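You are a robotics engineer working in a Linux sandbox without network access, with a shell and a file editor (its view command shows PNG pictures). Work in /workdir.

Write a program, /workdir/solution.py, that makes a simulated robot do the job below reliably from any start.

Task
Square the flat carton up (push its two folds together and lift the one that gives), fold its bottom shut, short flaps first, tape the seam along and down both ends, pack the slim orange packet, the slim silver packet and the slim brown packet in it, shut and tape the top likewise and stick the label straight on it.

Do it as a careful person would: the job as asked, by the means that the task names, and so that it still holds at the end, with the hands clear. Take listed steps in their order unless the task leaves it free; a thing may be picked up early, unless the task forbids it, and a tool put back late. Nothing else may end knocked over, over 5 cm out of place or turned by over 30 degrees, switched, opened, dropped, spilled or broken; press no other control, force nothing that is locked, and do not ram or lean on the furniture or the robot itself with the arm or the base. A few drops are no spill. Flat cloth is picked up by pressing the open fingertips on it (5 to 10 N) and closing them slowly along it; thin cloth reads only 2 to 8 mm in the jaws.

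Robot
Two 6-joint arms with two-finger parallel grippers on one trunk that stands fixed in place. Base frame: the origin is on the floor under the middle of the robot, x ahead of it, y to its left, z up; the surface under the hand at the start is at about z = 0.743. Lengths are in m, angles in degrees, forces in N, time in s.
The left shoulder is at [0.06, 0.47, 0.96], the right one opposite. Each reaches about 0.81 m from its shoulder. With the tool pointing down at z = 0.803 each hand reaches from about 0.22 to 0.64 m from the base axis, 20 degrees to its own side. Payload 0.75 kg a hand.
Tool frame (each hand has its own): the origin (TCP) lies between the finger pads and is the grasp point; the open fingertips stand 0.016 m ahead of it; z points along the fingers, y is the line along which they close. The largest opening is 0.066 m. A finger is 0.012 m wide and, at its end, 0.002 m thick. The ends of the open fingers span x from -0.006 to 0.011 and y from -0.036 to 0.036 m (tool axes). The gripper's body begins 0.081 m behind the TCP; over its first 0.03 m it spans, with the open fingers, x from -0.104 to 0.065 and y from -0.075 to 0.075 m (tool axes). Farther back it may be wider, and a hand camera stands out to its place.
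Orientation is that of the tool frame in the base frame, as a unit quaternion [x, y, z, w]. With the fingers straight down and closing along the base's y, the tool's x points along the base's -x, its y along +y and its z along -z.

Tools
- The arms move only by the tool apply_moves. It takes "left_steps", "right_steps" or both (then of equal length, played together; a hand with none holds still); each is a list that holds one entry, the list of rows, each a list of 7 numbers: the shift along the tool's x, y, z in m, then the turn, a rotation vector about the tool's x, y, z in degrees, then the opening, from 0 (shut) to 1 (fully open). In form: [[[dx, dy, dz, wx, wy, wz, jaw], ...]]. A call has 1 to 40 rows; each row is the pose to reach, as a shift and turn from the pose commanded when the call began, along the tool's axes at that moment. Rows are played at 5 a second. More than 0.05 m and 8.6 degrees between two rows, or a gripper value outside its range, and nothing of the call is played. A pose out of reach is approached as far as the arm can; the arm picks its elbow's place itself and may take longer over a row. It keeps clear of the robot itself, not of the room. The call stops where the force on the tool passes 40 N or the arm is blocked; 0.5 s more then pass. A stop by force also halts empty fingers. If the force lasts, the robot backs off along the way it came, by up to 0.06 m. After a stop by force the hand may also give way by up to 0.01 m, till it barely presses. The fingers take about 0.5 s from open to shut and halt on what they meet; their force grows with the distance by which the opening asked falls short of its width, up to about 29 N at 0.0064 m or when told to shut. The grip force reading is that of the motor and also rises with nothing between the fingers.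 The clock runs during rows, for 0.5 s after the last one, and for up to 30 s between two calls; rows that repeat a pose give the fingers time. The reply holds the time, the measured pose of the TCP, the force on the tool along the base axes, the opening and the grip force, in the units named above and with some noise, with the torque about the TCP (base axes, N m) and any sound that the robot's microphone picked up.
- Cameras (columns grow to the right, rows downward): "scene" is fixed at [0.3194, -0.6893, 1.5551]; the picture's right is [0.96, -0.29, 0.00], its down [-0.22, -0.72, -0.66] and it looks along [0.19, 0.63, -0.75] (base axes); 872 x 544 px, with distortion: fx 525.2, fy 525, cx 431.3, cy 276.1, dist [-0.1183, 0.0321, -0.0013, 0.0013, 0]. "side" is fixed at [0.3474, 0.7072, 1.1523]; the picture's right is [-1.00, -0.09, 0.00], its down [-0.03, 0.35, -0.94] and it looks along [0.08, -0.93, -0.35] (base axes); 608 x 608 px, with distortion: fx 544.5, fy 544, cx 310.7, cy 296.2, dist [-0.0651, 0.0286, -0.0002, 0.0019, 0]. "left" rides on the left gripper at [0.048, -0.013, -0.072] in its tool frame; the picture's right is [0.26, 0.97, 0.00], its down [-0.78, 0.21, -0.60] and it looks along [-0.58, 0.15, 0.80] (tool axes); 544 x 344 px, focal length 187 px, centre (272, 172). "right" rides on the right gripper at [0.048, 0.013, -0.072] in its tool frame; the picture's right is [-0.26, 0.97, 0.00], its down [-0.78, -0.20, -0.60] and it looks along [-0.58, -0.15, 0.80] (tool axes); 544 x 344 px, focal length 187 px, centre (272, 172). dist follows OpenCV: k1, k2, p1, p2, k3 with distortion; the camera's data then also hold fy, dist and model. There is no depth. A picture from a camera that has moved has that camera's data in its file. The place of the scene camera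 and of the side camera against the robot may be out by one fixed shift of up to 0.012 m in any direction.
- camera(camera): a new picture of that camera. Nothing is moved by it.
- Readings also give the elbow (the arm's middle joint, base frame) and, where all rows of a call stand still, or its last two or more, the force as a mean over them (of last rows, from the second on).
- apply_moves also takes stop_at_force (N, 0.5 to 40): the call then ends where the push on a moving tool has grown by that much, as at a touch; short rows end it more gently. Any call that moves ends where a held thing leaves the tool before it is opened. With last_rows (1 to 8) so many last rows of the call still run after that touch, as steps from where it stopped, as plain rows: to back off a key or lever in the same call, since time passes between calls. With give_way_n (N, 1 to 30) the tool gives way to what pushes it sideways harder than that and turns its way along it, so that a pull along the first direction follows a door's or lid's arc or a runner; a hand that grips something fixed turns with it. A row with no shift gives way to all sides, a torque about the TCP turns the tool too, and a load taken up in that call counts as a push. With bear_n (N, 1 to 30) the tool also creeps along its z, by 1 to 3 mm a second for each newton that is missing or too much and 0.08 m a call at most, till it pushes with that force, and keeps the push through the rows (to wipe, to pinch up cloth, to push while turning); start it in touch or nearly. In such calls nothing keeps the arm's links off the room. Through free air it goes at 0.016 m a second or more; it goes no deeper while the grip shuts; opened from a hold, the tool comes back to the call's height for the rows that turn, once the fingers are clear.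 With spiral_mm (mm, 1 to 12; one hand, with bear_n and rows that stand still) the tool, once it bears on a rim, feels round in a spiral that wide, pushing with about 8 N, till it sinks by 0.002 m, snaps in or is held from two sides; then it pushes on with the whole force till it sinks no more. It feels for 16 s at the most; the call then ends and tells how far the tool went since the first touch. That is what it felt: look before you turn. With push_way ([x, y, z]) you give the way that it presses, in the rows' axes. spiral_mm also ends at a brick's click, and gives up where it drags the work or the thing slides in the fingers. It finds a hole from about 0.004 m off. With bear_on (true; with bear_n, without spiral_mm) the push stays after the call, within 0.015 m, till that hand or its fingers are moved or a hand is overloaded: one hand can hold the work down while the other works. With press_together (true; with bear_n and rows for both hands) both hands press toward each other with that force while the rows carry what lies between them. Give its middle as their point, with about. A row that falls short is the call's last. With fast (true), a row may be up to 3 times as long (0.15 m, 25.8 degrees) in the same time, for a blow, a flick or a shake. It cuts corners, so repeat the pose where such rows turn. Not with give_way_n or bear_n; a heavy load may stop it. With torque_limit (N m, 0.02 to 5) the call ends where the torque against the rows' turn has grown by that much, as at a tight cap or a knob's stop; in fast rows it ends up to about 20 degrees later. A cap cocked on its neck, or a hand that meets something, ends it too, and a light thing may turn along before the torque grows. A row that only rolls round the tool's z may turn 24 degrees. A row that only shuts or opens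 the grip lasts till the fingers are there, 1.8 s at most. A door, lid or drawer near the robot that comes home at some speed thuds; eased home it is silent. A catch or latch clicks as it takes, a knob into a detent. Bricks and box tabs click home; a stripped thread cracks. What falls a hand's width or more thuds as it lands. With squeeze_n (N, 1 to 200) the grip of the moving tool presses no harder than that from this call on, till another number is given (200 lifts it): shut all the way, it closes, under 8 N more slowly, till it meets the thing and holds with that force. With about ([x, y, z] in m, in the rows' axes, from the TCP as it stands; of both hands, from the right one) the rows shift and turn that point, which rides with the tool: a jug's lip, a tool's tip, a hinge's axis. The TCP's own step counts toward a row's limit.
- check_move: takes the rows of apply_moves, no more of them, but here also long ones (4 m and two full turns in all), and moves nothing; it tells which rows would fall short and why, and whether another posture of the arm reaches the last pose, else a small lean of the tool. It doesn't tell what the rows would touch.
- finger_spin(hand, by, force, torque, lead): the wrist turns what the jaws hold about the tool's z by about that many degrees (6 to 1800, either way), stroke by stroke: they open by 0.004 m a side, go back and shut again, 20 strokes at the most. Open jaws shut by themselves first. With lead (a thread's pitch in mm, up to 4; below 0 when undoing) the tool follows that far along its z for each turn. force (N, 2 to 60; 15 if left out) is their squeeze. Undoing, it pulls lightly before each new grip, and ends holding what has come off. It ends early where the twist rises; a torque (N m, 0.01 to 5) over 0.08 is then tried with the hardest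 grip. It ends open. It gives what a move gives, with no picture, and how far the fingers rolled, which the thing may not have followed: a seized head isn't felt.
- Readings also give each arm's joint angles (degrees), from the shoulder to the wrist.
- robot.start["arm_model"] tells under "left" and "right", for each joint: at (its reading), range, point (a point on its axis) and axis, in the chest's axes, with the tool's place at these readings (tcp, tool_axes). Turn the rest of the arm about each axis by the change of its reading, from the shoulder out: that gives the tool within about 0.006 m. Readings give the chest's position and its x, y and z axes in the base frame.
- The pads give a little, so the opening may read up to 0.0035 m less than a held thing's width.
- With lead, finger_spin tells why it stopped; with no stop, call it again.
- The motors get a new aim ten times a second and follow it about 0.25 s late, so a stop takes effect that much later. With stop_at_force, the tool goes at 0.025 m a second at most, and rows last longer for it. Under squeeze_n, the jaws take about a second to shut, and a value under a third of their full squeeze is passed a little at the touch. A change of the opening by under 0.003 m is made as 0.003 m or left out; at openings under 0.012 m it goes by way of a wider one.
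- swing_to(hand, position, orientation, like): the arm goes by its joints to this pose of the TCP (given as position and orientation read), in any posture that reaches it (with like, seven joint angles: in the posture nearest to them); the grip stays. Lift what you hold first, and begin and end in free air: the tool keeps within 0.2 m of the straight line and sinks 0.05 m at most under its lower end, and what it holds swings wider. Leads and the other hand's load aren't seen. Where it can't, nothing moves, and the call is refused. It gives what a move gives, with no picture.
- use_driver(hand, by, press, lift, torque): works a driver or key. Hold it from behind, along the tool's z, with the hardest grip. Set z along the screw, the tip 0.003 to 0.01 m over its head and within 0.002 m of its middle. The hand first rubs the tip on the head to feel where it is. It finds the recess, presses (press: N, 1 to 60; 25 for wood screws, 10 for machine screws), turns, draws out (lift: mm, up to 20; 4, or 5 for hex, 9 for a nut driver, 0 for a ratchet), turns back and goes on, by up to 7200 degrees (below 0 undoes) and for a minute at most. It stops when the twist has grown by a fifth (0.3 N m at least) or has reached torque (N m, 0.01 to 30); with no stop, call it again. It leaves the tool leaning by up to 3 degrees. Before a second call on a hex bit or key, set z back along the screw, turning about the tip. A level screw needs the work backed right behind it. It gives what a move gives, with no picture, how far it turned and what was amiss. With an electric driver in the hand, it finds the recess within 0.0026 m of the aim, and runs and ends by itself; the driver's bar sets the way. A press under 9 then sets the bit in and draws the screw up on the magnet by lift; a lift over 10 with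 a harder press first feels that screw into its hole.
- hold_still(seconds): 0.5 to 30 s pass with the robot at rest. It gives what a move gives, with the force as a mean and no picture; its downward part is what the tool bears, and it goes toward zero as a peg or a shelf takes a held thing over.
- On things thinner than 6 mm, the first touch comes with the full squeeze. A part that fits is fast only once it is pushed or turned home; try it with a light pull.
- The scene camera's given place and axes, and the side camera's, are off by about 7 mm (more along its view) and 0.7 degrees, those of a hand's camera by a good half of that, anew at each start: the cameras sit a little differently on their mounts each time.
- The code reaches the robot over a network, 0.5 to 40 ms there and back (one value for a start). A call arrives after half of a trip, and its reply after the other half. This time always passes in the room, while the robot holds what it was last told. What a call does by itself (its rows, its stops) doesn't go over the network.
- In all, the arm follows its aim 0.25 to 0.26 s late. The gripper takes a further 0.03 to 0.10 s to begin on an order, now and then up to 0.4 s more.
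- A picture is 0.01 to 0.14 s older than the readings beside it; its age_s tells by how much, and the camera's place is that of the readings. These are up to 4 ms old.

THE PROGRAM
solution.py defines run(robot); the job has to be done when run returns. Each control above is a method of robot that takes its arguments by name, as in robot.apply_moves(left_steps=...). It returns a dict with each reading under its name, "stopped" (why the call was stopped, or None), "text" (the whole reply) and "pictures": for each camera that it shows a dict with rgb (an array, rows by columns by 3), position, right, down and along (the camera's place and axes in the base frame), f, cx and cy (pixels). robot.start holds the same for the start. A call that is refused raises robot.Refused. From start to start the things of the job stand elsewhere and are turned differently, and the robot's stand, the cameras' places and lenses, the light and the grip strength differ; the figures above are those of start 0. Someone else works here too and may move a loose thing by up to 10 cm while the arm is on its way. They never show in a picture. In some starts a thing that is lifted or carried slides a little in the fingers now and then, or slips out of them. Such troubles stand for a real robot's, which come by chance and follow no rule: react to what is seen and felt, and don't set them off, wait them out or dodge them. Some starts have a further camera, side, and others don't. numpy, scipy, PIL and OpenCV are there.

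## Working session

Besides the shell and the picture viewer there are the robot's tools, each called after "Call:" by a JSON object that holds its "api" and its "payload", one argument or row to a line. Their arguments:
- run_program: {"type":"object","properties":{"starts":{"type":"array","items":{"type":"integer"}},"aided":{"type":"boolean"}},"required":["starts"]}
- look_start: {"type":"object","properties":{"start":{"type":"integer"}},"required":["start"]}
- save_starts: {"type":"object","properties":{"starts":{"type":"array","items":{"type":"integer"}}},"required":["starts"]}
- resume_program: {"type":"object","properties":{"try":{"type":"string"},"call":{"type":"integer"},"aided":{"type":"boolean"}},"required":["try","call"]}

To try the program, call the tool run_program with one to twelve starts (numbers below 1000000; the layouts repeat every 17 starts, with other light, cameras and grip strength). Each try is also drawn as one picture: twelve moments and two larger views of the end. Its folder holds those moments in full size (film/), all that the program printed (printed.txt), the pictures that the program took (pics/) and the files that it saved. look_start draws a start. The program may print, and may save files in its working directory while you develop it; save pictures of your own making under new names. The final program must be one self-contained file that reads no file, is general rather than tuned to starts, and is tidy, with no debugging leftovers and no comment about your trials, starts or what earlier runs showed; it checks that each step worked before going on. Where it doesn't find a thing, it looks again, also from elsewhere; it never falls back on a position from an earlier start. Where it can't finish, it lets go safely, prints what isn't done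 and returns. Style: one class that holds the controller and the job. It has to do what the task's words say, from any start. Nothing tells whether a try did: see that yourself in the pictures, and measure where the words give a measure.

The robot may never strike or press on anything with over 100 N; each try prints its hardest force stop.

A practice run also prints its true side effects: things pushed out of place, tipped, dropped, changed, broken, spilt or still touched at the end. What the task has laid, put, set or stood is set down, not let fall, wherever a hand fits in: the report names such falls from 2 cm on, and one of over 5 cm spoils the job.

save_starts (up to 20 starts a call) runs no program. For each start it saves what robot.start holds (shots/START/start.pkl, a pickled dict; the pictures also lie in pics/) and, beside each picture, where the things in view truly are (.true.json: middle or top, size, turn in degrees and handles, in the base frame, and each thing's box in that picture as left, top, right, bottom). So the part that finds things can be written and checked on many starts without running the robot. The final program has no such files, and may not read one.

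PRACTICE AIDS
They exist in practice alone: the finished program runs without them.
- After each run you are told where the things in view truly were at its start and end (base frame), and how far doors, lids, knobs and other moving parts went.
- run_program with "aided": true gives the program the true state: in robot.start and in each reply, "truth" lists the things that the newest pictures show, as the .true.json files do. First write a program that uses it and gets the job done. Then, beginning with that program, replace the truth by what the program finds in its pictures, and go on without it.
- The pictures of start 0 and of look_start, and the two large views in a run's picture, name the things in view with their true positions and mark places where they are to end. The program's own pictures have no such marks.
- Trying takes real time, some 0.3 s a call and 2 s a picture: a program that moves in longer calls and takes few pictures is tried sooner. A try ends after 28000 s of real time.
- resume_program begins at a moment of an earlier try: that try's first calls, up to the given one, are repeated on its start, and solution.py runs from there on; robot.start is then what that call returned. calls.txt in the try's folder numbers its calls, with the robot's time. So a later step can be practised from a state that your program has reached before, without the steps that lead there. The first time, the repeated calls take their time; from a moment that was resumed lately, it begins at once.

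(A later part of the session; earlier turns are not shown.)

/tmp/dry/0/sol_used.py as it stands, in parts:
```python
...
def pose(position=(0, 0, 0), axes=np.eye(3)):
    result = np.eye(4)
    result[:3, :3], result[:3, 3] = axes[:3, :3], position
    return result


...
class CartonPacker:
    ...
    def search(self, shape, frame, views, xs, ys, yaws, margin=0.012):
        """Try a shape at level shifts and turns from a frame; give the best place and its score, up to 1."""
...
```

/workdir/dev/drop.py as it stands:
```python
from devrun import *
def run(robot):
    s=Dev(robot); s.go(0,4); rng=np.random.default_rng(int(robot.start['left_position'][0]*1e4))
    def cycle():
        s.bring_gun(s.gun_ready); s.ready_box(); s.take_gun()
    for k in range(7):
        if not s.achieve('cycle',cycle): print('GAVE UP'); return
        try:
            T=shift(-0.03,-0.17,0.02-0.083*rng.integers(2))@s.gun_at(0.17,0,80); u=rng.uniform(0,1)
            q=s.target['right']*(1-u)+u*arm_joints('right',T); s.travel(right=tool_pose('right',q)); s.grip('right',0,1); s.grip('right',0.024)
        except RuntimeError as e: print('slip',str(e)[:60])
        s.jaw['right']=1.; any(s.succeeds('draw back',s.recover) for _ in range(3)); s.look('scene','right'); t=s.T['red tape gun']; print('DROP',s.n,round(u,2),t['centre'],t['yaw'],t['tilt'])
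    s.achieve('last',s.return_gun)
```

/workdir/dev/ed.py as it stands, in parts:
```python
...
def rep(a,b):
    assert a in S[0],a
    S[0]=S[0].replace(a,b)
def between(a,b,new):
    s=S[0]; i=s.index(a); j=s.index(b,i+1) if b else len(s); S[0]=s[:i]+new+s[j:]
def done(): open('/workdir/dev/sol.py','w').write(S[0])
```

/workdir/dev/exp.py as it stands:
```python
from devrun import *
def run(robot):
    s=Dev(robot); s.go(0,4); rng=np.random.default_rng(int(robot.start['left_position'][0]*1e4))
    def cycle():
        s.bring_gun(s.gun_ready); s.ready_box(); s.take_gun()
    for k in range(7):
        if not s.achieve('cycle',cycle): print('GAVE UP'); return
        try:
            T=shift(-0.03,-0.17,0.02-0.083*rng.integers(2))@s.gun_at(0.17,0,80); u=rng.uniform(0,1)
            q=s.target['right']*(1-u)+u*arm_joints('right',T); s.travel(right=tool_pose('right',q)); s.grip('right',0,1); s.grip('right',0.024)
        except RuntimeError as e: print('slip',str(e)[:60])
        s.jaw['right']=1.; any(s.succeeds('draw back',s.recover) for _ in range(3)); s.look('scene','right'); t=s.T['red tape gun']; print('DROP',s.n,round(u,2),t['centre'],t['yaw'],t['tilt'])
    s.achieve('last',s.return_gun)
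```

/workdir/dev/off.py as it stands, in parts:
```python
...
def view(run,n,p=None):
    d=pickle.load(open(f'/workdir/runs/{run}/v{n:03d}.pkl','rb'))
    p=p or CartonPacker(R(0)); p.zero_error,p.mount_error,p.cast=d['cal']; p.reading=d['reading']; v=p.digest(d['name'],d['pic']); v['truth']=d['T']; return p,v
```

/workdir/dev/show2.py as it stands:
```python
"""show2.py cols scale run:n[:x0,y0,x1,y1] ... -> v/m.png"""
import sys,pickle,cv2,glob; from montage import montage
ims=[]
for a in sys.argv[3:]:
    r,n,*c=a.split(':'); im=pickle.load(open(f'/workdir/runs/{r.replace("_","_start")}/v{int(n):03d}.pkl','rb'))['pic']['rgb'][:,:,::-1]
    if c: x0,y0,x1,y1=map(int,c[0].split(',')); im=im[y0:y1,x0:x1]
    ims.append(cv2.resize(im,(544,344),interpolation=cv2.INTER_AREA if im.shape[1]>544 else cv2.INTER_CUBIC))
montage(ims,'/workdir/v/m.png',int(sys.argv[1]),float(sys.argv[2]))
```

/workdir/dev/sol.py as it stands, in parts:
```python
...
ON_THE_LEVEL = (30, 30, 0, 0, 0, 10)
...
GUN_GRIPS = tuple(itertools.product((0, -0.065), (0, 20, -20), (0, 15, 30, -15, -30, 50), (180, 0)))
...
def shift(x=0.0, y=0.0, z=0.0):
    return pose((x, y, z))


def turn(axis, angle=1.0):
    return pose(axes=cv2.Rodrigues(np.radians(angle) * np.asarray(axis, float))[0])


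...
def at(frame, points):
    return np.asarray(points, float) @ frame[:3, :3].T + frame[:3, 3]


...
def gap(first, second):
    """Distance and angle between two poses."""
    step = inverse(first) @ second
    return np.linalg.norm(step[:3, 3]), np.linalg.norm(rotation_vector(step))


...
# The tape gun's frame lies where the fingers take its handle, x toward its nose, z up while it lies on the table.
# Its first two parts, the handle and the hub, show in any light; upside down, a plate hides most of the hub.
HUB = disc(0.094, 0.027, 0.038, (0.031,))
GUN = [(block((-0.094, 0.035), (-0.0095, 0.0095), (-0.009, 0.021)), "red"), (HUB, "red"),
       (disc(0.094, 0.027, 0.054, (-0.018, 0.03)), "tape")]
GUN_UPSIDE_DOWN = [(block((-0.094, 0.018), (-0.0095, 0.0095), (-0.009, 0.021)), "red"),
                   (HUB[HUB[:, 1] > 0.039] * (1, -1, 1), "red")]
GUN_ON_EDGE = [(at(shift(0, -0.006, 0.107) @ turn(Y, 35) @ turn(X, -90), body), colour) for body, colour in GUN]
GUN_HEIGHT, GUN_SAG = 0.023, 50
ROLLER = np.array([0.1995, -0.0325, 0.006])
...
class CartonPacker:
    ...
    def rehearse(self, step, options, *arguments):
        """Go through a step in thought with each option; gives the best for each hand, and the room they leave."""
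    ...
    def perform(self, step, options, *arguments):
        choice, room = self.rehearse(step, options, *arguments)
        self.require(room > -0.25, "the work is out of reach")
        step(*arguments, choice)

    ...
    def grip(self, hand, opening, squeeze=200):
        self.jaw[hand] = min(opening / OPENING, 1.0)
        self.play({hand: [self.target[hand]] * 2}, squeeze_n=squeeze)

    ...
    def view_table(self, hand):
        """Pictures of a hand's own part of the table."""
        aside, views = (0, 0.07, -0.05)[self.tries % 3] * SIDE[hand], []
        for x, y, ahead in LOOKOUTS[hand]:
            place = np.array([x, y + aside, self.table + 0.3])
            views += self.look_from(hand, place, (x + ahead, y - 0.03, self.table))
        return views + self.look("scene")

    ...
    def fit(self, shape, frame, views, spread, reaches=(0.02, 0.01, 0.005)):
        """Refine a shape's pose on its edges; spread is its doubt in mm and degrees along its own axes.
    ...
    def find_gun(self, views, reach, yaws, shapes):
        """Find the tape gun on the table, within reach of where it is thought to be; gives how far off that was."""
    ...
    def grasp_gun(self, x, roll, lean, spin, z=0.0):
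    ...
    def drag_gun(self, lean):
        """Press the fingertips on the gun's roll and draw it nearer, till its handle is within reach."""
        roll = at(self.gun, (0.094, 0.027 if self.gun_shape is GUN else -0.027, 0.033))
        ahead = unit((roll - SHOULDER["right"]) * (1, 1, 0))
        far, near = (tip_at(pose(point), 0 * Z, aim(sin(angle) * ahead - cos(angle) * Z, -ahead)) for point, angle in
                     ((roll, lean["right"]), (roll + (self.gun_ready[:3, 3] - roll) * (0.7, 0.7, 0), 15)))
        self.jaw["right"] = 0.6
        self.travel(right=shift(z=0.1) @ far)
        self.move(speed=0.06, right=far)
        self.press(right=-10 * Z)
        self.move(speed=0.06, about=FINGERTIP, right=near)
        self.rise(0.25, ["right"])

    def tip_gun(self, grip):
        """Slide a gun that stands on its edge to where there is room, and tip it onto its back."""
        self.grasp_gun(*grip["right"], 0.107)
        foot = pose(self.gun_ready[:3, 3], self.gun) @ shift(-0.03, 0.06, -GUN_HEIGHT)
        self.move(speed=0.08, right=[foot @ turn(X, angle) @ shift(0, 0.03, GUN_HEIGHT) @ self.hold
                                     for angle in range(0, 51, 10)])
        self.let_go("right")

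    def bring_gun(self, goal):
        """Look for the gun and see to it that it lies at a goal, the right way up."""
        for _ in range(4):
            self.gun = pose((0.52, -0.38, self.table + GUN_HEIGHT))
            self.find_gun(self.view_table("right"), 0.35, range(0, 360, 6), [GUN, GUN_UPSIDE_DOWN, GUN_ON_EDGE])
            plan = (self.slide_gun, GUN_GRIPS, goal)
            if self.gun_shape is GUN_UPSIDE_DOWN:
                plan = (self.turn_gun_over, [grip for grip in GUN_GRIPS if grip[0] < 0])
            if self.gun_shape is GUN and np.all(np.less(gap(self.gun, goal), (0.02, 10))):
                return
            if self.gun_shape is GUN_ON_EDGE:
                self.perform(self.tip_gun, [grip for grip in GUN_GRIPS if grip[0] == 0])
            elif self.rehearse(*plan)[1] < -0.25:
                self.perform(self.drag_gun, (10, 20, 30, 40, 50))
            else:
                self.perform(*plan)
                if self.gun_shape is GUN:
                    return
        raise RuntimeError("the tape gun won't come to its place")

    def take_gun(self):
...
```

View /workdir/v/m.png

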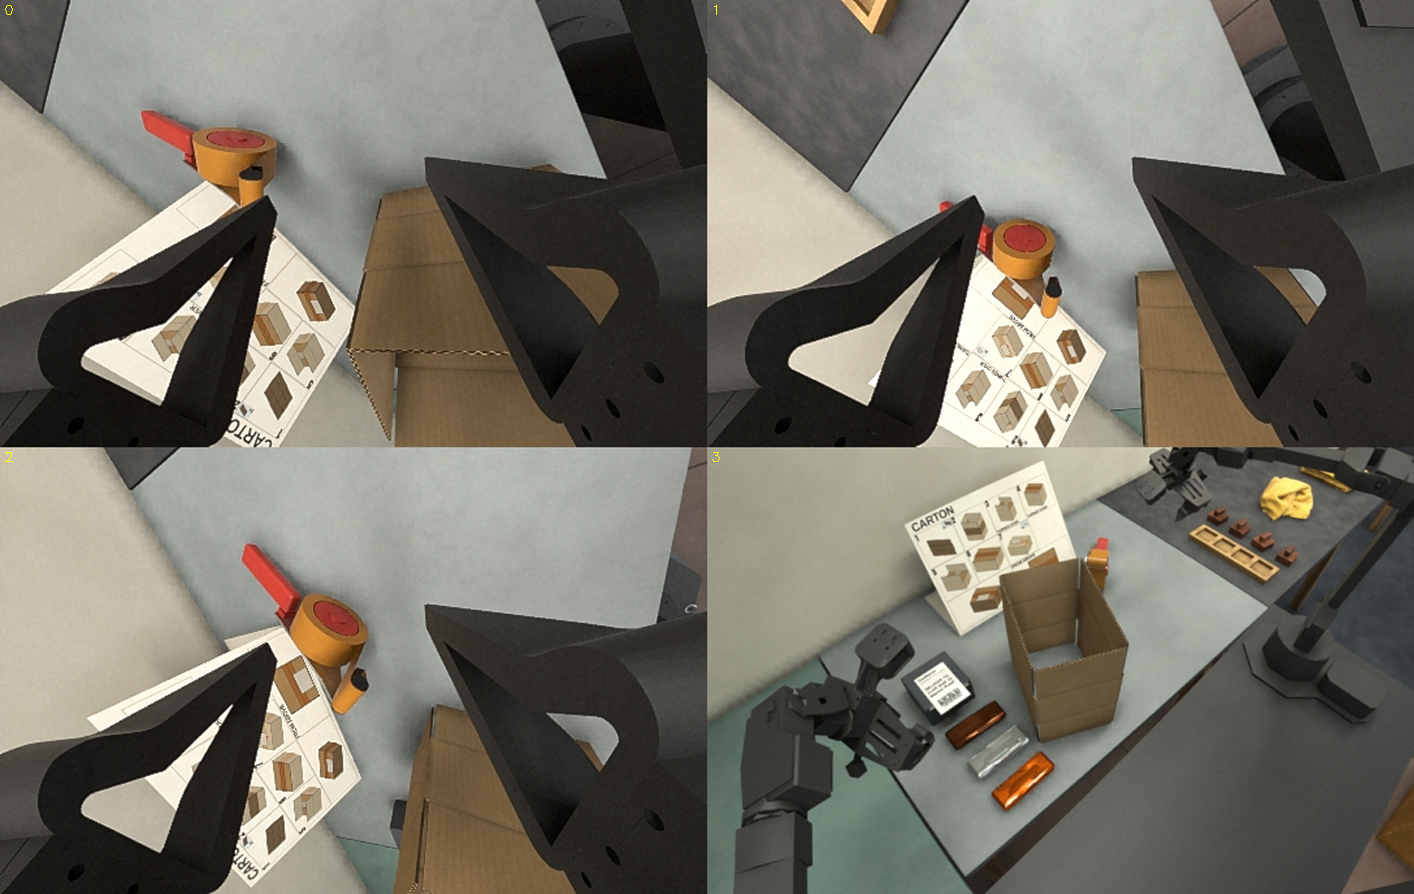

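```bash
cd /workdir/dev; ./py show2.py 3 1.0 075_36:419 075_36:422 075_36:426 075_38:289 075_38:295 075_38:296; grep -h DROP ../runs/07[345]_start*/out.txt
```

```text
DROP 190 0.39 [0.614, -0.383, 0.761] 99.0 0
DROP 241 0.16 [0.455, -0.387, 1.03] 76.0 23
DROP 187 0.07 [0.302, -0.438, 0.767] 55.0 176
DROP 261 0.12 [0.37, -0.588, 0.772] 72.0 4
DROP 310 0.89 [0.619, -0.303, 0.768] 108.0 0
DROP 401 0.06 [0.341, -0.521, 0.789] 51.0 90
DROP 192 0.97 [0.572, -0.444, 0.775] -168.0 176
DROP 267 0.89 [0.758, -0.416, 0.797] 162.0 90
DROP 188 0.84 [0.619, -0.442, 0.786] 126.0 90
```

View /workdir/v/m.png

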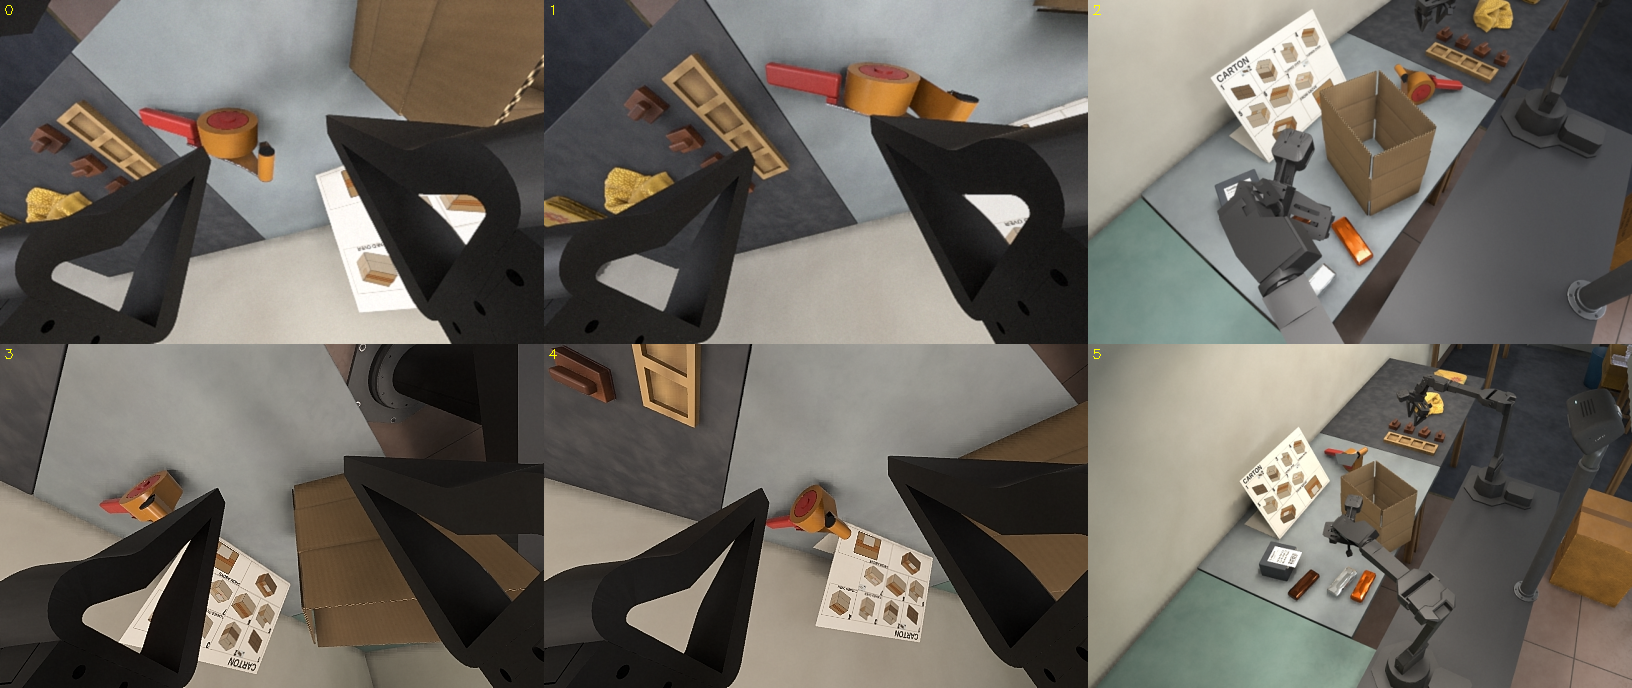

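```bash
cd /workdir/dev; cat > e1.py <<'EOF'
from ed import *
rep('''GUN_ON_EDGE = [(at(shift(0, -0.006, 0.107) @ turn(Y, 35) @ turn(X, -90), body), colour) for body, colour in GUN]
''','''GUN_ON_NOSE, GUN_ON_HEEL = ([(at(shift(0, -0.006, z) @ turn(Y, pitch) @ turn(X, -90), body), colour)
                             for body, colour in GUN] for z, pitch in ((0.107, 35), (0.021, -22)))
''')
rep('''# Its first two parts, the handle and the hub, show in any light; upside down, a plate hides most of the hub.
''','''# Its first two parts, the handle and the hub, show in any light; upside down, a plate hides most of the hub.
# After a fall it may also stand on the rim of its roll, propped by its nose or by the heel of its handle.
''')
rep('''        roll = at(self.gun, (0.094, 0.027 if self.gun_shape is GUN else -0.027, 0.033))
''','''        body = at(self.gun, self.gun_shape[-1][0])
        roll = np.append(body[:, :2].mean(axis=0), body[:, 2].max() + 0.003)
''')
rep('''self.grasp_gun(*grip["right"], 0.107)''','''self.grasp_gun(*grip["right"], 0.107 if self.gun_shape is GUN_ON_NOSE else 0.021)''')
between('''            self.find_gun(self.view_table("right"), 0.35''','''        raise RuntimeError("the tape gun won't''','''            self.find_gun(self.view_table("right"), 0.35, range(0, 360, 6),
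                          [GUN, GUN_UPSIDE_DOWN, GUN_ON_NOSE, GUN_ON_HEEL])
            if self.gun_shape is GUN and np.all(np.less(gap(self.gun, goal), (0.02, 10))):
                return
            if self.gun_shape is GUN:
                plan = (self.slide_gun, GUN_GRIPS, goal)
            elif self.gun_shape is GUN_UPSIDE_DOWN:
                plan = (self.turn_gun_over, [grip for grip in GUN_GRIPS if grip[0] < 0])
            else:
                plan = (self.tip_gun, [grip for grip in GUN_GRIPS if grip[0] == 0])
            if self.rehearse(*plan)[1] < -0.25:
                plan = (self.drag_gun, (10, 20, 30, 40, 50))
            self.perform(*plan)
            if plan[0] == self.slide_gun:
                return
''')
done()
EOF
cat ed.py; ./py e1.py; sed -n 1200,1232p sol.py; grep -n "GUN_GRIPS" sol.py | head -3; grep -n "def recover" -A32 sol.py
```

```text
"""tiny edit helper: from ed import *; rep/between; done()"""
S=[open('/workdir/dev/sol.py').read()]
def rep(a,b):
    assert a in S[0],a
    S[0]=S[0].replace(a,b)
def between(a,b,new):
    s=S[0]; i=s.index(a); j=s.index(b,i+1) if b else len(s); S[0]=s[:i]+new+s[j:]
def done(): open('/workdir/dev/sol.py','w').write(S[0])
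                     ((roll, lean["right"]), (roll + (self.gun_ready[:3, 3] - roll) * (0.7, 0.7, 0), 15)))
        self.jaw["right"] = 0.6
        self.travel(right=shift(z=0.1) @ far)
        self.move(speed=0.06, right=far)
        self.press(right=-10 * Z)
        self.move(speed=0.06, about=FINGERTIP, right=near)
        self.rise(0.25, ["right"])

    def tip_gun(self, grip):
        """Slide a gun that stands on its edge to where there is room, and tip it onto its back."""
        self.grasp_gun(*grip["right"], 0.107 if self.gun_shape is GUN_ON_NOSE else 0.021)
        foot = pose(self.gun_ready[:3, 3], self.gun) @ shift(-0.03, 0.06, -GUN_HEIGHT)
        self.move(speed=0.08, right=[foot @ turn(X, angle) @ shift(0, 0.03, GUN_HEIGHT) @ self.hold
                                     for angle in range(0, 51, 10)])
        self.let_go("right")

    def bring_gun(self, goal):
        """Look for the gun and see to it that it lies at a goal, the right way up."""
        for _ in range(4):
            self.gun = pose((0.52, -0.38, self.table + GUN_HEIGHT))
            self.find_gun(self.view_table("right"), 0.35, range(0, 360, 6),
                          [GUN, GUN_UPSIDE_DOWN, GUN_ON_NOSE, GUN_ON_HEEL])
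            if self.gun_shape is GUN and np.all(np.less(gap(self.gun, goal), (0.02, 10))):
                return
            if self.gun_shape is GUN:
                plan = (self.slide_gun, GUN_GRIPS, goal)
            elif self.gun_shape is GUN_UPSIDE_DOWN:
                plan = (self.turn_gun_over, [grip for grip in GUN_GRIPS if grip[0] < 0])
            else:
                plan = (self.tip_gun, [grip for grip in GUN_GRIPS if grip[0] == 0])
            if self.rehearse(*plan)[1] < -0.25:
                plan = (self.drag_gun, (10, 20, 30, 40, 50))
            self.perform(*plan)
43:GUN_GRIPS = tuple(itertools.product((0, -0.065), (0, 20, -20), (0, 15, 30, -15, -30, 50), (180, 0)))
1225:                plan = (self.slide_gun, GUN_GRIPS, goal)
1227:                plan = (self.turn_gun_over, [grip for grip in GUN_GRIPS if grip[0] < 0])
596:    def recover(self):
597-        """After a mishap: let go, draw back, and put back what the hands carry."""
598-        self.obstacles.pop("box", None)
599-        self.way_back = {hand: way for hand, way in self.way_back.items()
600-                         if self.jaw[hand] == 0 and self.width(hand) > 0.012}
601-        self.relax()
602-        self.press(left=0 * Z, right=0 * Z)
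603-        if "right" not in self.way_back:
604-            self.grip("right", self.width("right") + 0.015)
605-        self.rise(0.27)
606-        self.stand_by(np.array([0.42, 0, self.table]), 0.33, [hand for hand in HANDS if hand not in self.way_back])
607-        self.anchor()
608-        for hand in list(self.way_back):
609-            self.set_down(hand)
610-
611-    # ------------------------------------------------------------ seeing
612-
613-    def look(self, *names):
614-        return [self.digest(name, self.call("camera", camera=name)["pictures"][name]) for name in names]
615-
616-    def look_from(self, hand, place, point):
617-        """Take a hand to a place, in the posture that suits it best, for a picture of a point."""
618-        def ease(tool):
619-            joints = arm_joints(hand, tool)
620-            return -99 if joints is None else (min(self.room_at(hand, joints), 1)
621-                                               - np.abs(joints - self.target[hand]).max() / 400)
622-
623-        self.jaw[hand] = 1.0
624-        self.travel(**{hand: max((pose(place, aim(point - place, (1, 2, 0)) @ turn(Z, roll) @ turn(Y, 5))
625-                                  for roll in range(0, 360, 20)), key=ease)})
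626-        self.wait(0.5)
627-        return self.look(hand)
628-
```

```bash
cd /workdir/dev; sed -n 336,595p sol.py
```

```text
class CartonPacker:
    """The controller for the two soft arms and the cameras, and the job that they do."""

    def __init__(self, robot):
        self.robot = robot
        self.reading = robot.start
        self.fixed_cameras = [name for name in robot.start["pictures"] if name not in HANDS]
        self.zero_error = {hand: np.zeros(6) for hand in HANDS}
        self.mount_error = {name: np.zeros(6) for name in (*HANDS, *self.fixed_cameras)}
        self.cast = {name: np.array([-0.03, 0.01]) for name in self.mount_error}
        self.jaw = {hand: 1.0 for hand in HANDS}
        self.ordered, self.target, self.trend, self.trim, self.push, self.pushing = {}, {}, {}, {}, {}, {}
        self.take_over()
        self.obstacles = {"stand": (shift(z=0.415), np.array([0.18, 0.65, 0.415]))}
        self.room = None        # while a step is rehearsed: the least room that each arm has had
        self.tries = 0          # how often the present step has failed
        self.way_back = {}      # for a hand that has lifted something: the poses by which it is set down again
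        self.table = 0.74       # height of the table
        self.flat = None        # frame of the carton while it lies
        self.skew = 2.0         # angle of its walls while it lies
        self.box = None         # frame of the carton's middle once it stands, x along the seam
        self.flaps_up = 4       # how many of its upper flaps stand
        self.spot = None        # where both hands can work on the box
        self.clearing = None    # where there is room to turn it over
        self.gun = None         # where the tape gun lies
        self.gun_shape = GUN    # how it looks, by the face that is up
        self.gun_home = None    # where it lay at first
        self.gun_ready = None   # where the arm can lift it level
        self.hold = None        # the right tool in the gun's frame, while it holds the gun
        self.packet = None      # where the packet lies that is being packed
        self.label = None       # where the label lies on its feeder

    # ------------------------------------------------------------ moving

    def call(self, control, **arguments):
        reply = self.reading if self.room else getattr(self.robot, control)(**arguments)
        if "left_position" in reply:
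            self.reading = reply
        return reply

    def joints(self, hand):
        return np.delete(self.reading[hand + "_joint angles"], 2)

    def width(self, hand):
        return self.reading[hand + "_gripper_width"]

    def tool(self, hand):
        """Where a tool truly is."""
        return self.goal(hand) if self.room else tool_pose(hand, self.joints(hand) + self.zero_error[hand])

    def tip(self, hand, finger=0):
        return at(self.tool(hand), FINGERTIP + finger * OPENING / 2 * Y)

    def goal(self, hand):
        return tool_pose(hand, self.target[hand])

    def lag(self):
        """How far the two hands together are held back from their goals."""
        return sum(gap(self.tool(hand), self.goal(hand))[0] for hand in HANDS)

    def take_over(self):
        """Go on from where the arms stand, as at the start and after a stop."""
        for hand in HANDS:
            self.ordered[hand] = pose(self.reading[hand + "_position"],
                                      Rotation.from_quat(self.reading[hand + "_orientation"]).as_matrix())
        self.relax()

    def relax(self):
        """Drop the goals and pushes, and take the present postures for the goals."""
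        for hand in HANDS:
            self.target[hand] = self.joints(hand) + self.zero_error[hand]
            self.trend[hand], self.trim[hand] = np.zeros(6), np.zeros(6)
            self.push[hand], self.pushing[hand] = np.zeros(3), np.zeros(3)

    def anchor(self):
        """Tell the robot the hands' poses outright, so that the rows count from poses that are known."""
        for hand in HANDS:
            tool = self.order(hand, self.target[hand])
            self.call("swing_to", hand=hand, position=tool[:3, 3].tolist(), like=self.reading[hand + "_joint angles"],
                      orientation=Rotation.from_matrix(tool[:3, :3]).as_quat().tolist())
            self.ordered[hand] = tool

    def room_at(self, hand, joints):
        """How far an arm is from its limits and from obstacles: ample from 1 on, none under 0."""
        read, body = joints - self.zero_error[hand], at(tool_pose(hand, joints), HAND_BODY)
        return min(*(np.minimum(read - JOINT_MIN, JOINT_MAX - read) / JOINT_SPARE),
                   *((np.abs(at(inverse(frame), body)) - half).max(axis=1).min() / 0.015
                     for frame, half in self.obstacles.values()))

    def solve(self, hand, tool):
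        joints = arm_joints(hand, tool)
        if self.room and joints is None:
            self.room[hand] = -99
            return self.target[hand]
        self.require(joints is not None and self.room_at(hand, joints) > -0.3, f"the {hand} hand can't get there")
        return joints

    def require(self, condition, trouble):
        if not (condition or self.room):
            raise RuntimeError(trouble)

    def rehearse(self, step, options, *arguments):
        """Go through a step in thought with each option; gives the best for each hand, and the room they leave."""
        rooms = {hand: [] for hand in HANDS}
        for option in options:
            twin = copy.copy(self)
            vars(twin).update({name: copy.copy(value) for name, value in vars(self).items() if name != "robot"})
            twin.room = dict.fromkeys(HANDS, 1.0)
            step.__func__(twin, *arguments, dict.fromkeys(HANDS, option))
            for hand in HANDS:
                rooms[hand].append(round(twin.room[hand], 1))
            if all(max(room) >= 1 for room in rooms.values()):
                break
        return {hand: options[np.argmax(rooms[hand])] for hand in HANDS}, min(map(max, rooms.values()))

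    def perform(self, step, options, *arguments):
        choice, room = self.rehearse(step, options, *arguments)
        self.require(room > -0.25, "the work is out of reach")
        step(*arguments, choice)

    def order(self, hand, joints):
        """The pose to command so that an arm comes to these joints despite sag, friction and its push."""
        self.trend[hand] = np.clip(self.trend[hand] + (joints - self.target[hand]) / 0.15, -1, 1)
        self.target[hand] = joints
        missing = self.push[hand] - self.pushing[hand]
        self.pushing[hand] = self.pushing[hand] + unit(missing) * min(2.5, np.linalg.norm(missing))
        tool, points, axes = arm_chain(hand, joints)
        levers = [points[2] - points[1], points[3] - points[2], 0.2 * tool[:3, 2], -0.1 * tool[:3, 0]]
        sag = np.sum(SAG_PER_LEVER * (axes @ np.cross(levers, -Z).T), axis=1)
        give = YIELD_PER_NM * (np.cross(axes, tool[:3, 3] - points) @ self.pushing[hand])
        lead = FRICTION_LAG * self.trend[hand] + self.trim[hand] + give - sag
        return tool_pose(hand, np.clip(joints - self.zero_error[hand] + lead, JOINT_MIN, JOINT_MAX))

    def play(self, paths, **options):
        """Run equally long lists of joint angles, one row for each."""
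        if self.room:
            for hand, path in paths.items():
                stride = np.abs(np.diff([self.target[hand], *path], axis=0)).max()
                self.room[hand] = min(self.room[hand], (45 - stride) / 25, *(self.room_at(hand, q) for q in path))
                self.target[hand] = path[-1]
            return
        rows = [{hand: self.ordered[hand] for hand in paths}]
        for joints in zip(*paths.values()):
            last, new = rows[-1], {hand: self.order(hand, q) for hand, q in zip(paths, joints)}
            parts = int(np.max([np.divide(gap(last[hand], new[hand]), (0.048, 8.4)) for hand in paths])) + 1
            rows += [{hand: blend(last[hand], new[hand], (k + 1) / parts) for hand in paths} for k in range(parts)]
        for first in range(1, len(rows), 40):
            batch, steps = rows[first:first + 40], {}
            for hand in paths:
                relative = [inverse(self.ordered[hand]) @ row[hand] for row in batch]
                steps[hand + "_steps"] = [[np.r_[step[:3, 3], rotation_vector(step), self.jaw[hand]].tolist()
                                           for step in relative]]
            reply = self.call("apply_moves", **steps, **options)
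            if reply["stopped"]:
                self.take_over()
                if "left the tool" in reply["stopped"]:
                    self.jaw["right" if "right hand" in reply["stopped"] else "left"] = 1.0
                raise RuntimeError(reply["stopped"])
            self.ordered.update(batch[-1])
            self.require("out of reach" not in reply["text"], "a pose was out of reach")

    def move(self, speed=0.1, about=np.zeros(3), wary=False, **tools):
        """Take the hands together along straight lines through a pose, or equally many poses, each.

        A wary move is given up at a touch.
        """
        ways = {hand: [self.goal(hand), *np.reshape(poses, (-1, 4, 4))] @ pose(about) for hand, poses in tools.items()}
        paths = {hand: [] for hand in tools}
        for k in range(1, len(next(iter(ways.values())))):
            rows = int(np.max([np.divide(gap(way[k - 1], way[k]), (0.2 * speed, 6)) for way in ways.values()])) + 1
            for hand, way in ways.items():
                paths[hand] += [self.solve(hand, blend(way[k - 1], way[k], (row + 1) / rows) @ pose(-about))
                                for row in range(rows)]
        self.play(paths, **({"stop_at_force": 13} if wary else {}))

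    def travel(self, speed=0.2, **tools):
        """Move through free air: the tool point goes straight while the wrist joints turn evenly."""
        ends = {hand: self.solve(hand, tool) for hand, tool in tools.items()}
        rows = 1 + int(max(max(gap(self.goal(hand), tools[hand])[0] / (0.2 * speed),
                               np.abs(ends[hand] - self.target[hand]).max() / 6.5) for hand in tools))
        paths = {}
        for hand in tools:
            self.trim[hand] = np.zeros(6)
            paths[hand] = np.linspace(self.target[hand], ends[hand], rows + 1)[1:]
            places = np.linspace(self.goal(hand)[:3, 3], tools[hand][:3, 3], rows + 1)[1:]
            for joints, place in zip(paths[hand], places):
                for _ in range(4):
                    tool, points, axes = arm_chain(hand, joints)
                    slope = np.cross(axes[:3], tool[:3, 3] - points[:3])
                    joints[:3] += np.degrees(np.linalg.solve(slope @ slope.T + 1e-3 * np.eye(3),
                                                             slope @ (place - tool[:3, 3])))
        self.play(paths)

    def press(self, **forces):
        """Let the hands push with these forces where they stand."""
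        self.push.update(forces)
        rows = 1 + int(max(np.linalg.norm(force - self.pushing[hand]) for hand, force in forces.items()) / 2.5)
        self.play({hand: [self.target[hand]] * rows for hand in forces})

    def settle(self, *hands):
        """Trim away what the readings show to be left between free hands and their goals."""
        for _ in range(3):
            off = [hand for hand in hands if gap(self.tool(hand), self.goal(hand))[0] > 0.0012]
            for hand in off:
                error = self.target[hand] - self.joints(hand) - self.zero_error[hand]
                self.trim[hand] = self.trim[hand] + np.clip(np.where(np.abs(error) > 0.06, 0.8 * error, 0), -1, 1)
                self.trend[hand] = np.where(np.abs(error) > 0.1, np.sign(error), self.trend[hand])
            if off:
                self.play({hand: [self.target[hand]] for hand in off})

    def grip(self, hand, opening, squeeze=200):
        self.jaw[hand] = min(opening / OPENING, 1.0)
        self.play({hand: [self.target[hand]] * 2}, squeeze_n=squeeze)

    def wait(self, seconds):
        self.call("hold_still", seconds=seconds)

    def rise(self, height, hands=HANDS):
        """Stop pushing and take the hands up to a height over the table, drawing them in if need be."""
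        tools = {}
        for hand in hands:
            self.push[hand] = np.zeros(3)
            raised = shift(z=max(0.0, self.table + height - self.goal(hand)[2, 3])) @ self.goal(hand)
            inward = unit((SHOULDER[hand] - raised[:3, 3]) * (1, 1, 0))
            options = [pose(inward * draw) @ raised for draw in (0, 0.03, 0.06, 0.1)]
            options += [pose(option[:3, 3], aim(-Z - 0.4 * inward, inward)) for option in options]
            joints = [arm_joints(hand, tool) for tool in options]
            tools[hand] = options[np.argmax([-99 if q is None else min(self.room_at(hand, q), 0.5) for q in joints])]
        self.travel(speed=0.15, **tools)

    def stand_by(self, point, height, hands=HANDS):
        """Put the open hands to both sides of a point, at a height over the table, looking at it."""
        tools = {}
        for hand in hands:
            self.jaw[hand] = 1.0
            place = np.array([0.36, np.clip(point[1], -0.12, 0.1) + 0.26 * SIDE[hand], self.table + height])
            tools[hand] = pose(place, aim(point - place, -Z) @ turn(Y, 10))
        self.travel(**tools)

    def lift(self, hand, *tools):
        """Lift what a hand holds through some poses, and remember the way back."""
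        self.way_back[hand] = [shift(z=0.001) @ self.goal(hand)]
        for tool in tools:
            self.move(**{hand: tool})
            self.way_back[hand].insert(0, tool)

    def let_go(self, hand):
        self.press(**{hand: 0 * Z})
        self.grip(hand, self.width(hand) + 0.03)
        self.way_back.pop(hand, None)
        self.move(**{hand: shift(z=0.04) @ self.goal(hand) @ shift(z=-0.02)})
        self.rise(0.18, [hand])

    def set_down(self, hand):
        """Put what a hand has lifted back where it was taken from."""
        self.travel(**{hand: self.way_back[hand][0]})
        self.move(**{hand: self.way_back[hand]})
        self.let_go(hand)
```

```bash
cd /workdir/dev; cat > gs4.py <<'EOF'
from off import *
for run,n in (('075_start40',198),('075_start40',217),('075_start36',426),('075_start36',469),('075_start38',296)):
    vs=[view(run,k) for k in (n-7,n-4,n-1,n)]
    p=vs[0][0]; vs=[v for _,v in vs]; t=[v['truth'] for v in vs][-1]['red tape gun']
    z=t['centre'][2]-.049+.023
    t0=time.time(); sh=np.arange(-.35,.35,.01)
    r=[p.search(S[:2],pose((.52,-.38,z)),vs,sh,sh,range(0,360,6),.01) for S in (GUN,GUN_UPSIDE_DOWN,GUN_ON_NOSE,GUN_ON_HEEL)]
    F,sup=p.fit(GUN_ON_HEEL,r[3][0],vs,ON_THE_LEVEL,(0.01, 0.005, 0.003))
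    print(run,n,t['centre'],t['yaw'],t['tilt'],[round(x[1],2) for x in r],at(F,(.06,0,0)),round(np.degrees(np.arctan2(F[1,0],F[0,0]))),round(sup),round(time.time()-t0),flush=True)
EOF
./py gs4.py
```

```text
075_start40 198 [0.619, -0.442, 0.786] 126.0 90 [np.float32(0.07), np.float32(0.1), np.float32(0.23), np.float32(0.51)] [ 0.63  -0.429  0.76 ] 128 317 23
075_start40 217 [0.619, -0.442, 0.786] 126.0 90 [np.float32(0.26), np.float32(0.27), np.float32(0.28), np.float32(0.68)] [ 0.63  -0.429  0.76 ] 127 351 23
075_start36 426 [0.432, -0.469, 0.789] 56.0 90 [np.float32(0.07), np.float32(0.16), np.float32(0.17), np.float32(0.61)] [ 0.436 -0.47   0.763] 56 327 22
075_start36 469 [0.432, -0.469, 0.789] 56.0 90 [np.float32(0.05), np.float32(0.15), np.float32(0.26), np.float32(0.51)] [ 0.436 -0.47   0.763] 56 272 23
075_start38 296 [0.758, -0.416, 0.797] 162.0 90 [np.float32(0.17), np.float32(0.12), np.float32(0.18), np.float32(0.32)] [ 0.748 -0.421  0.771] 162 256 24
```

```bash
cd /workdir/dev; sed -i "s/s.grip('right',0.024)/s.grip('right',0.024); s.grip('right',0.06)/" drop.py; cp drop.py exp.py; cat dsum.sh
```

```text
for d in ../runs/$1_start*; do echo "== $d"; grep -E "DROP|^!!|^Couldn|GAVE|EXC|> (tip_gun|drag_gun|turn_gun)|gun .* score .*,.*," $d/out.txt | uniq | sed -E 's/\[\([^)]*\), /[/; s/ c 0\.[0-9]+,.*//; s/moved [0-9]+ //; s/Couldn.t//; s/score //' | awk '/^  gun/{split($4,a,","); if (a[1]*a[1]+a[2]*a[2]<80 && $NF<5) next} {print}' | cut -c1-130; done
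```

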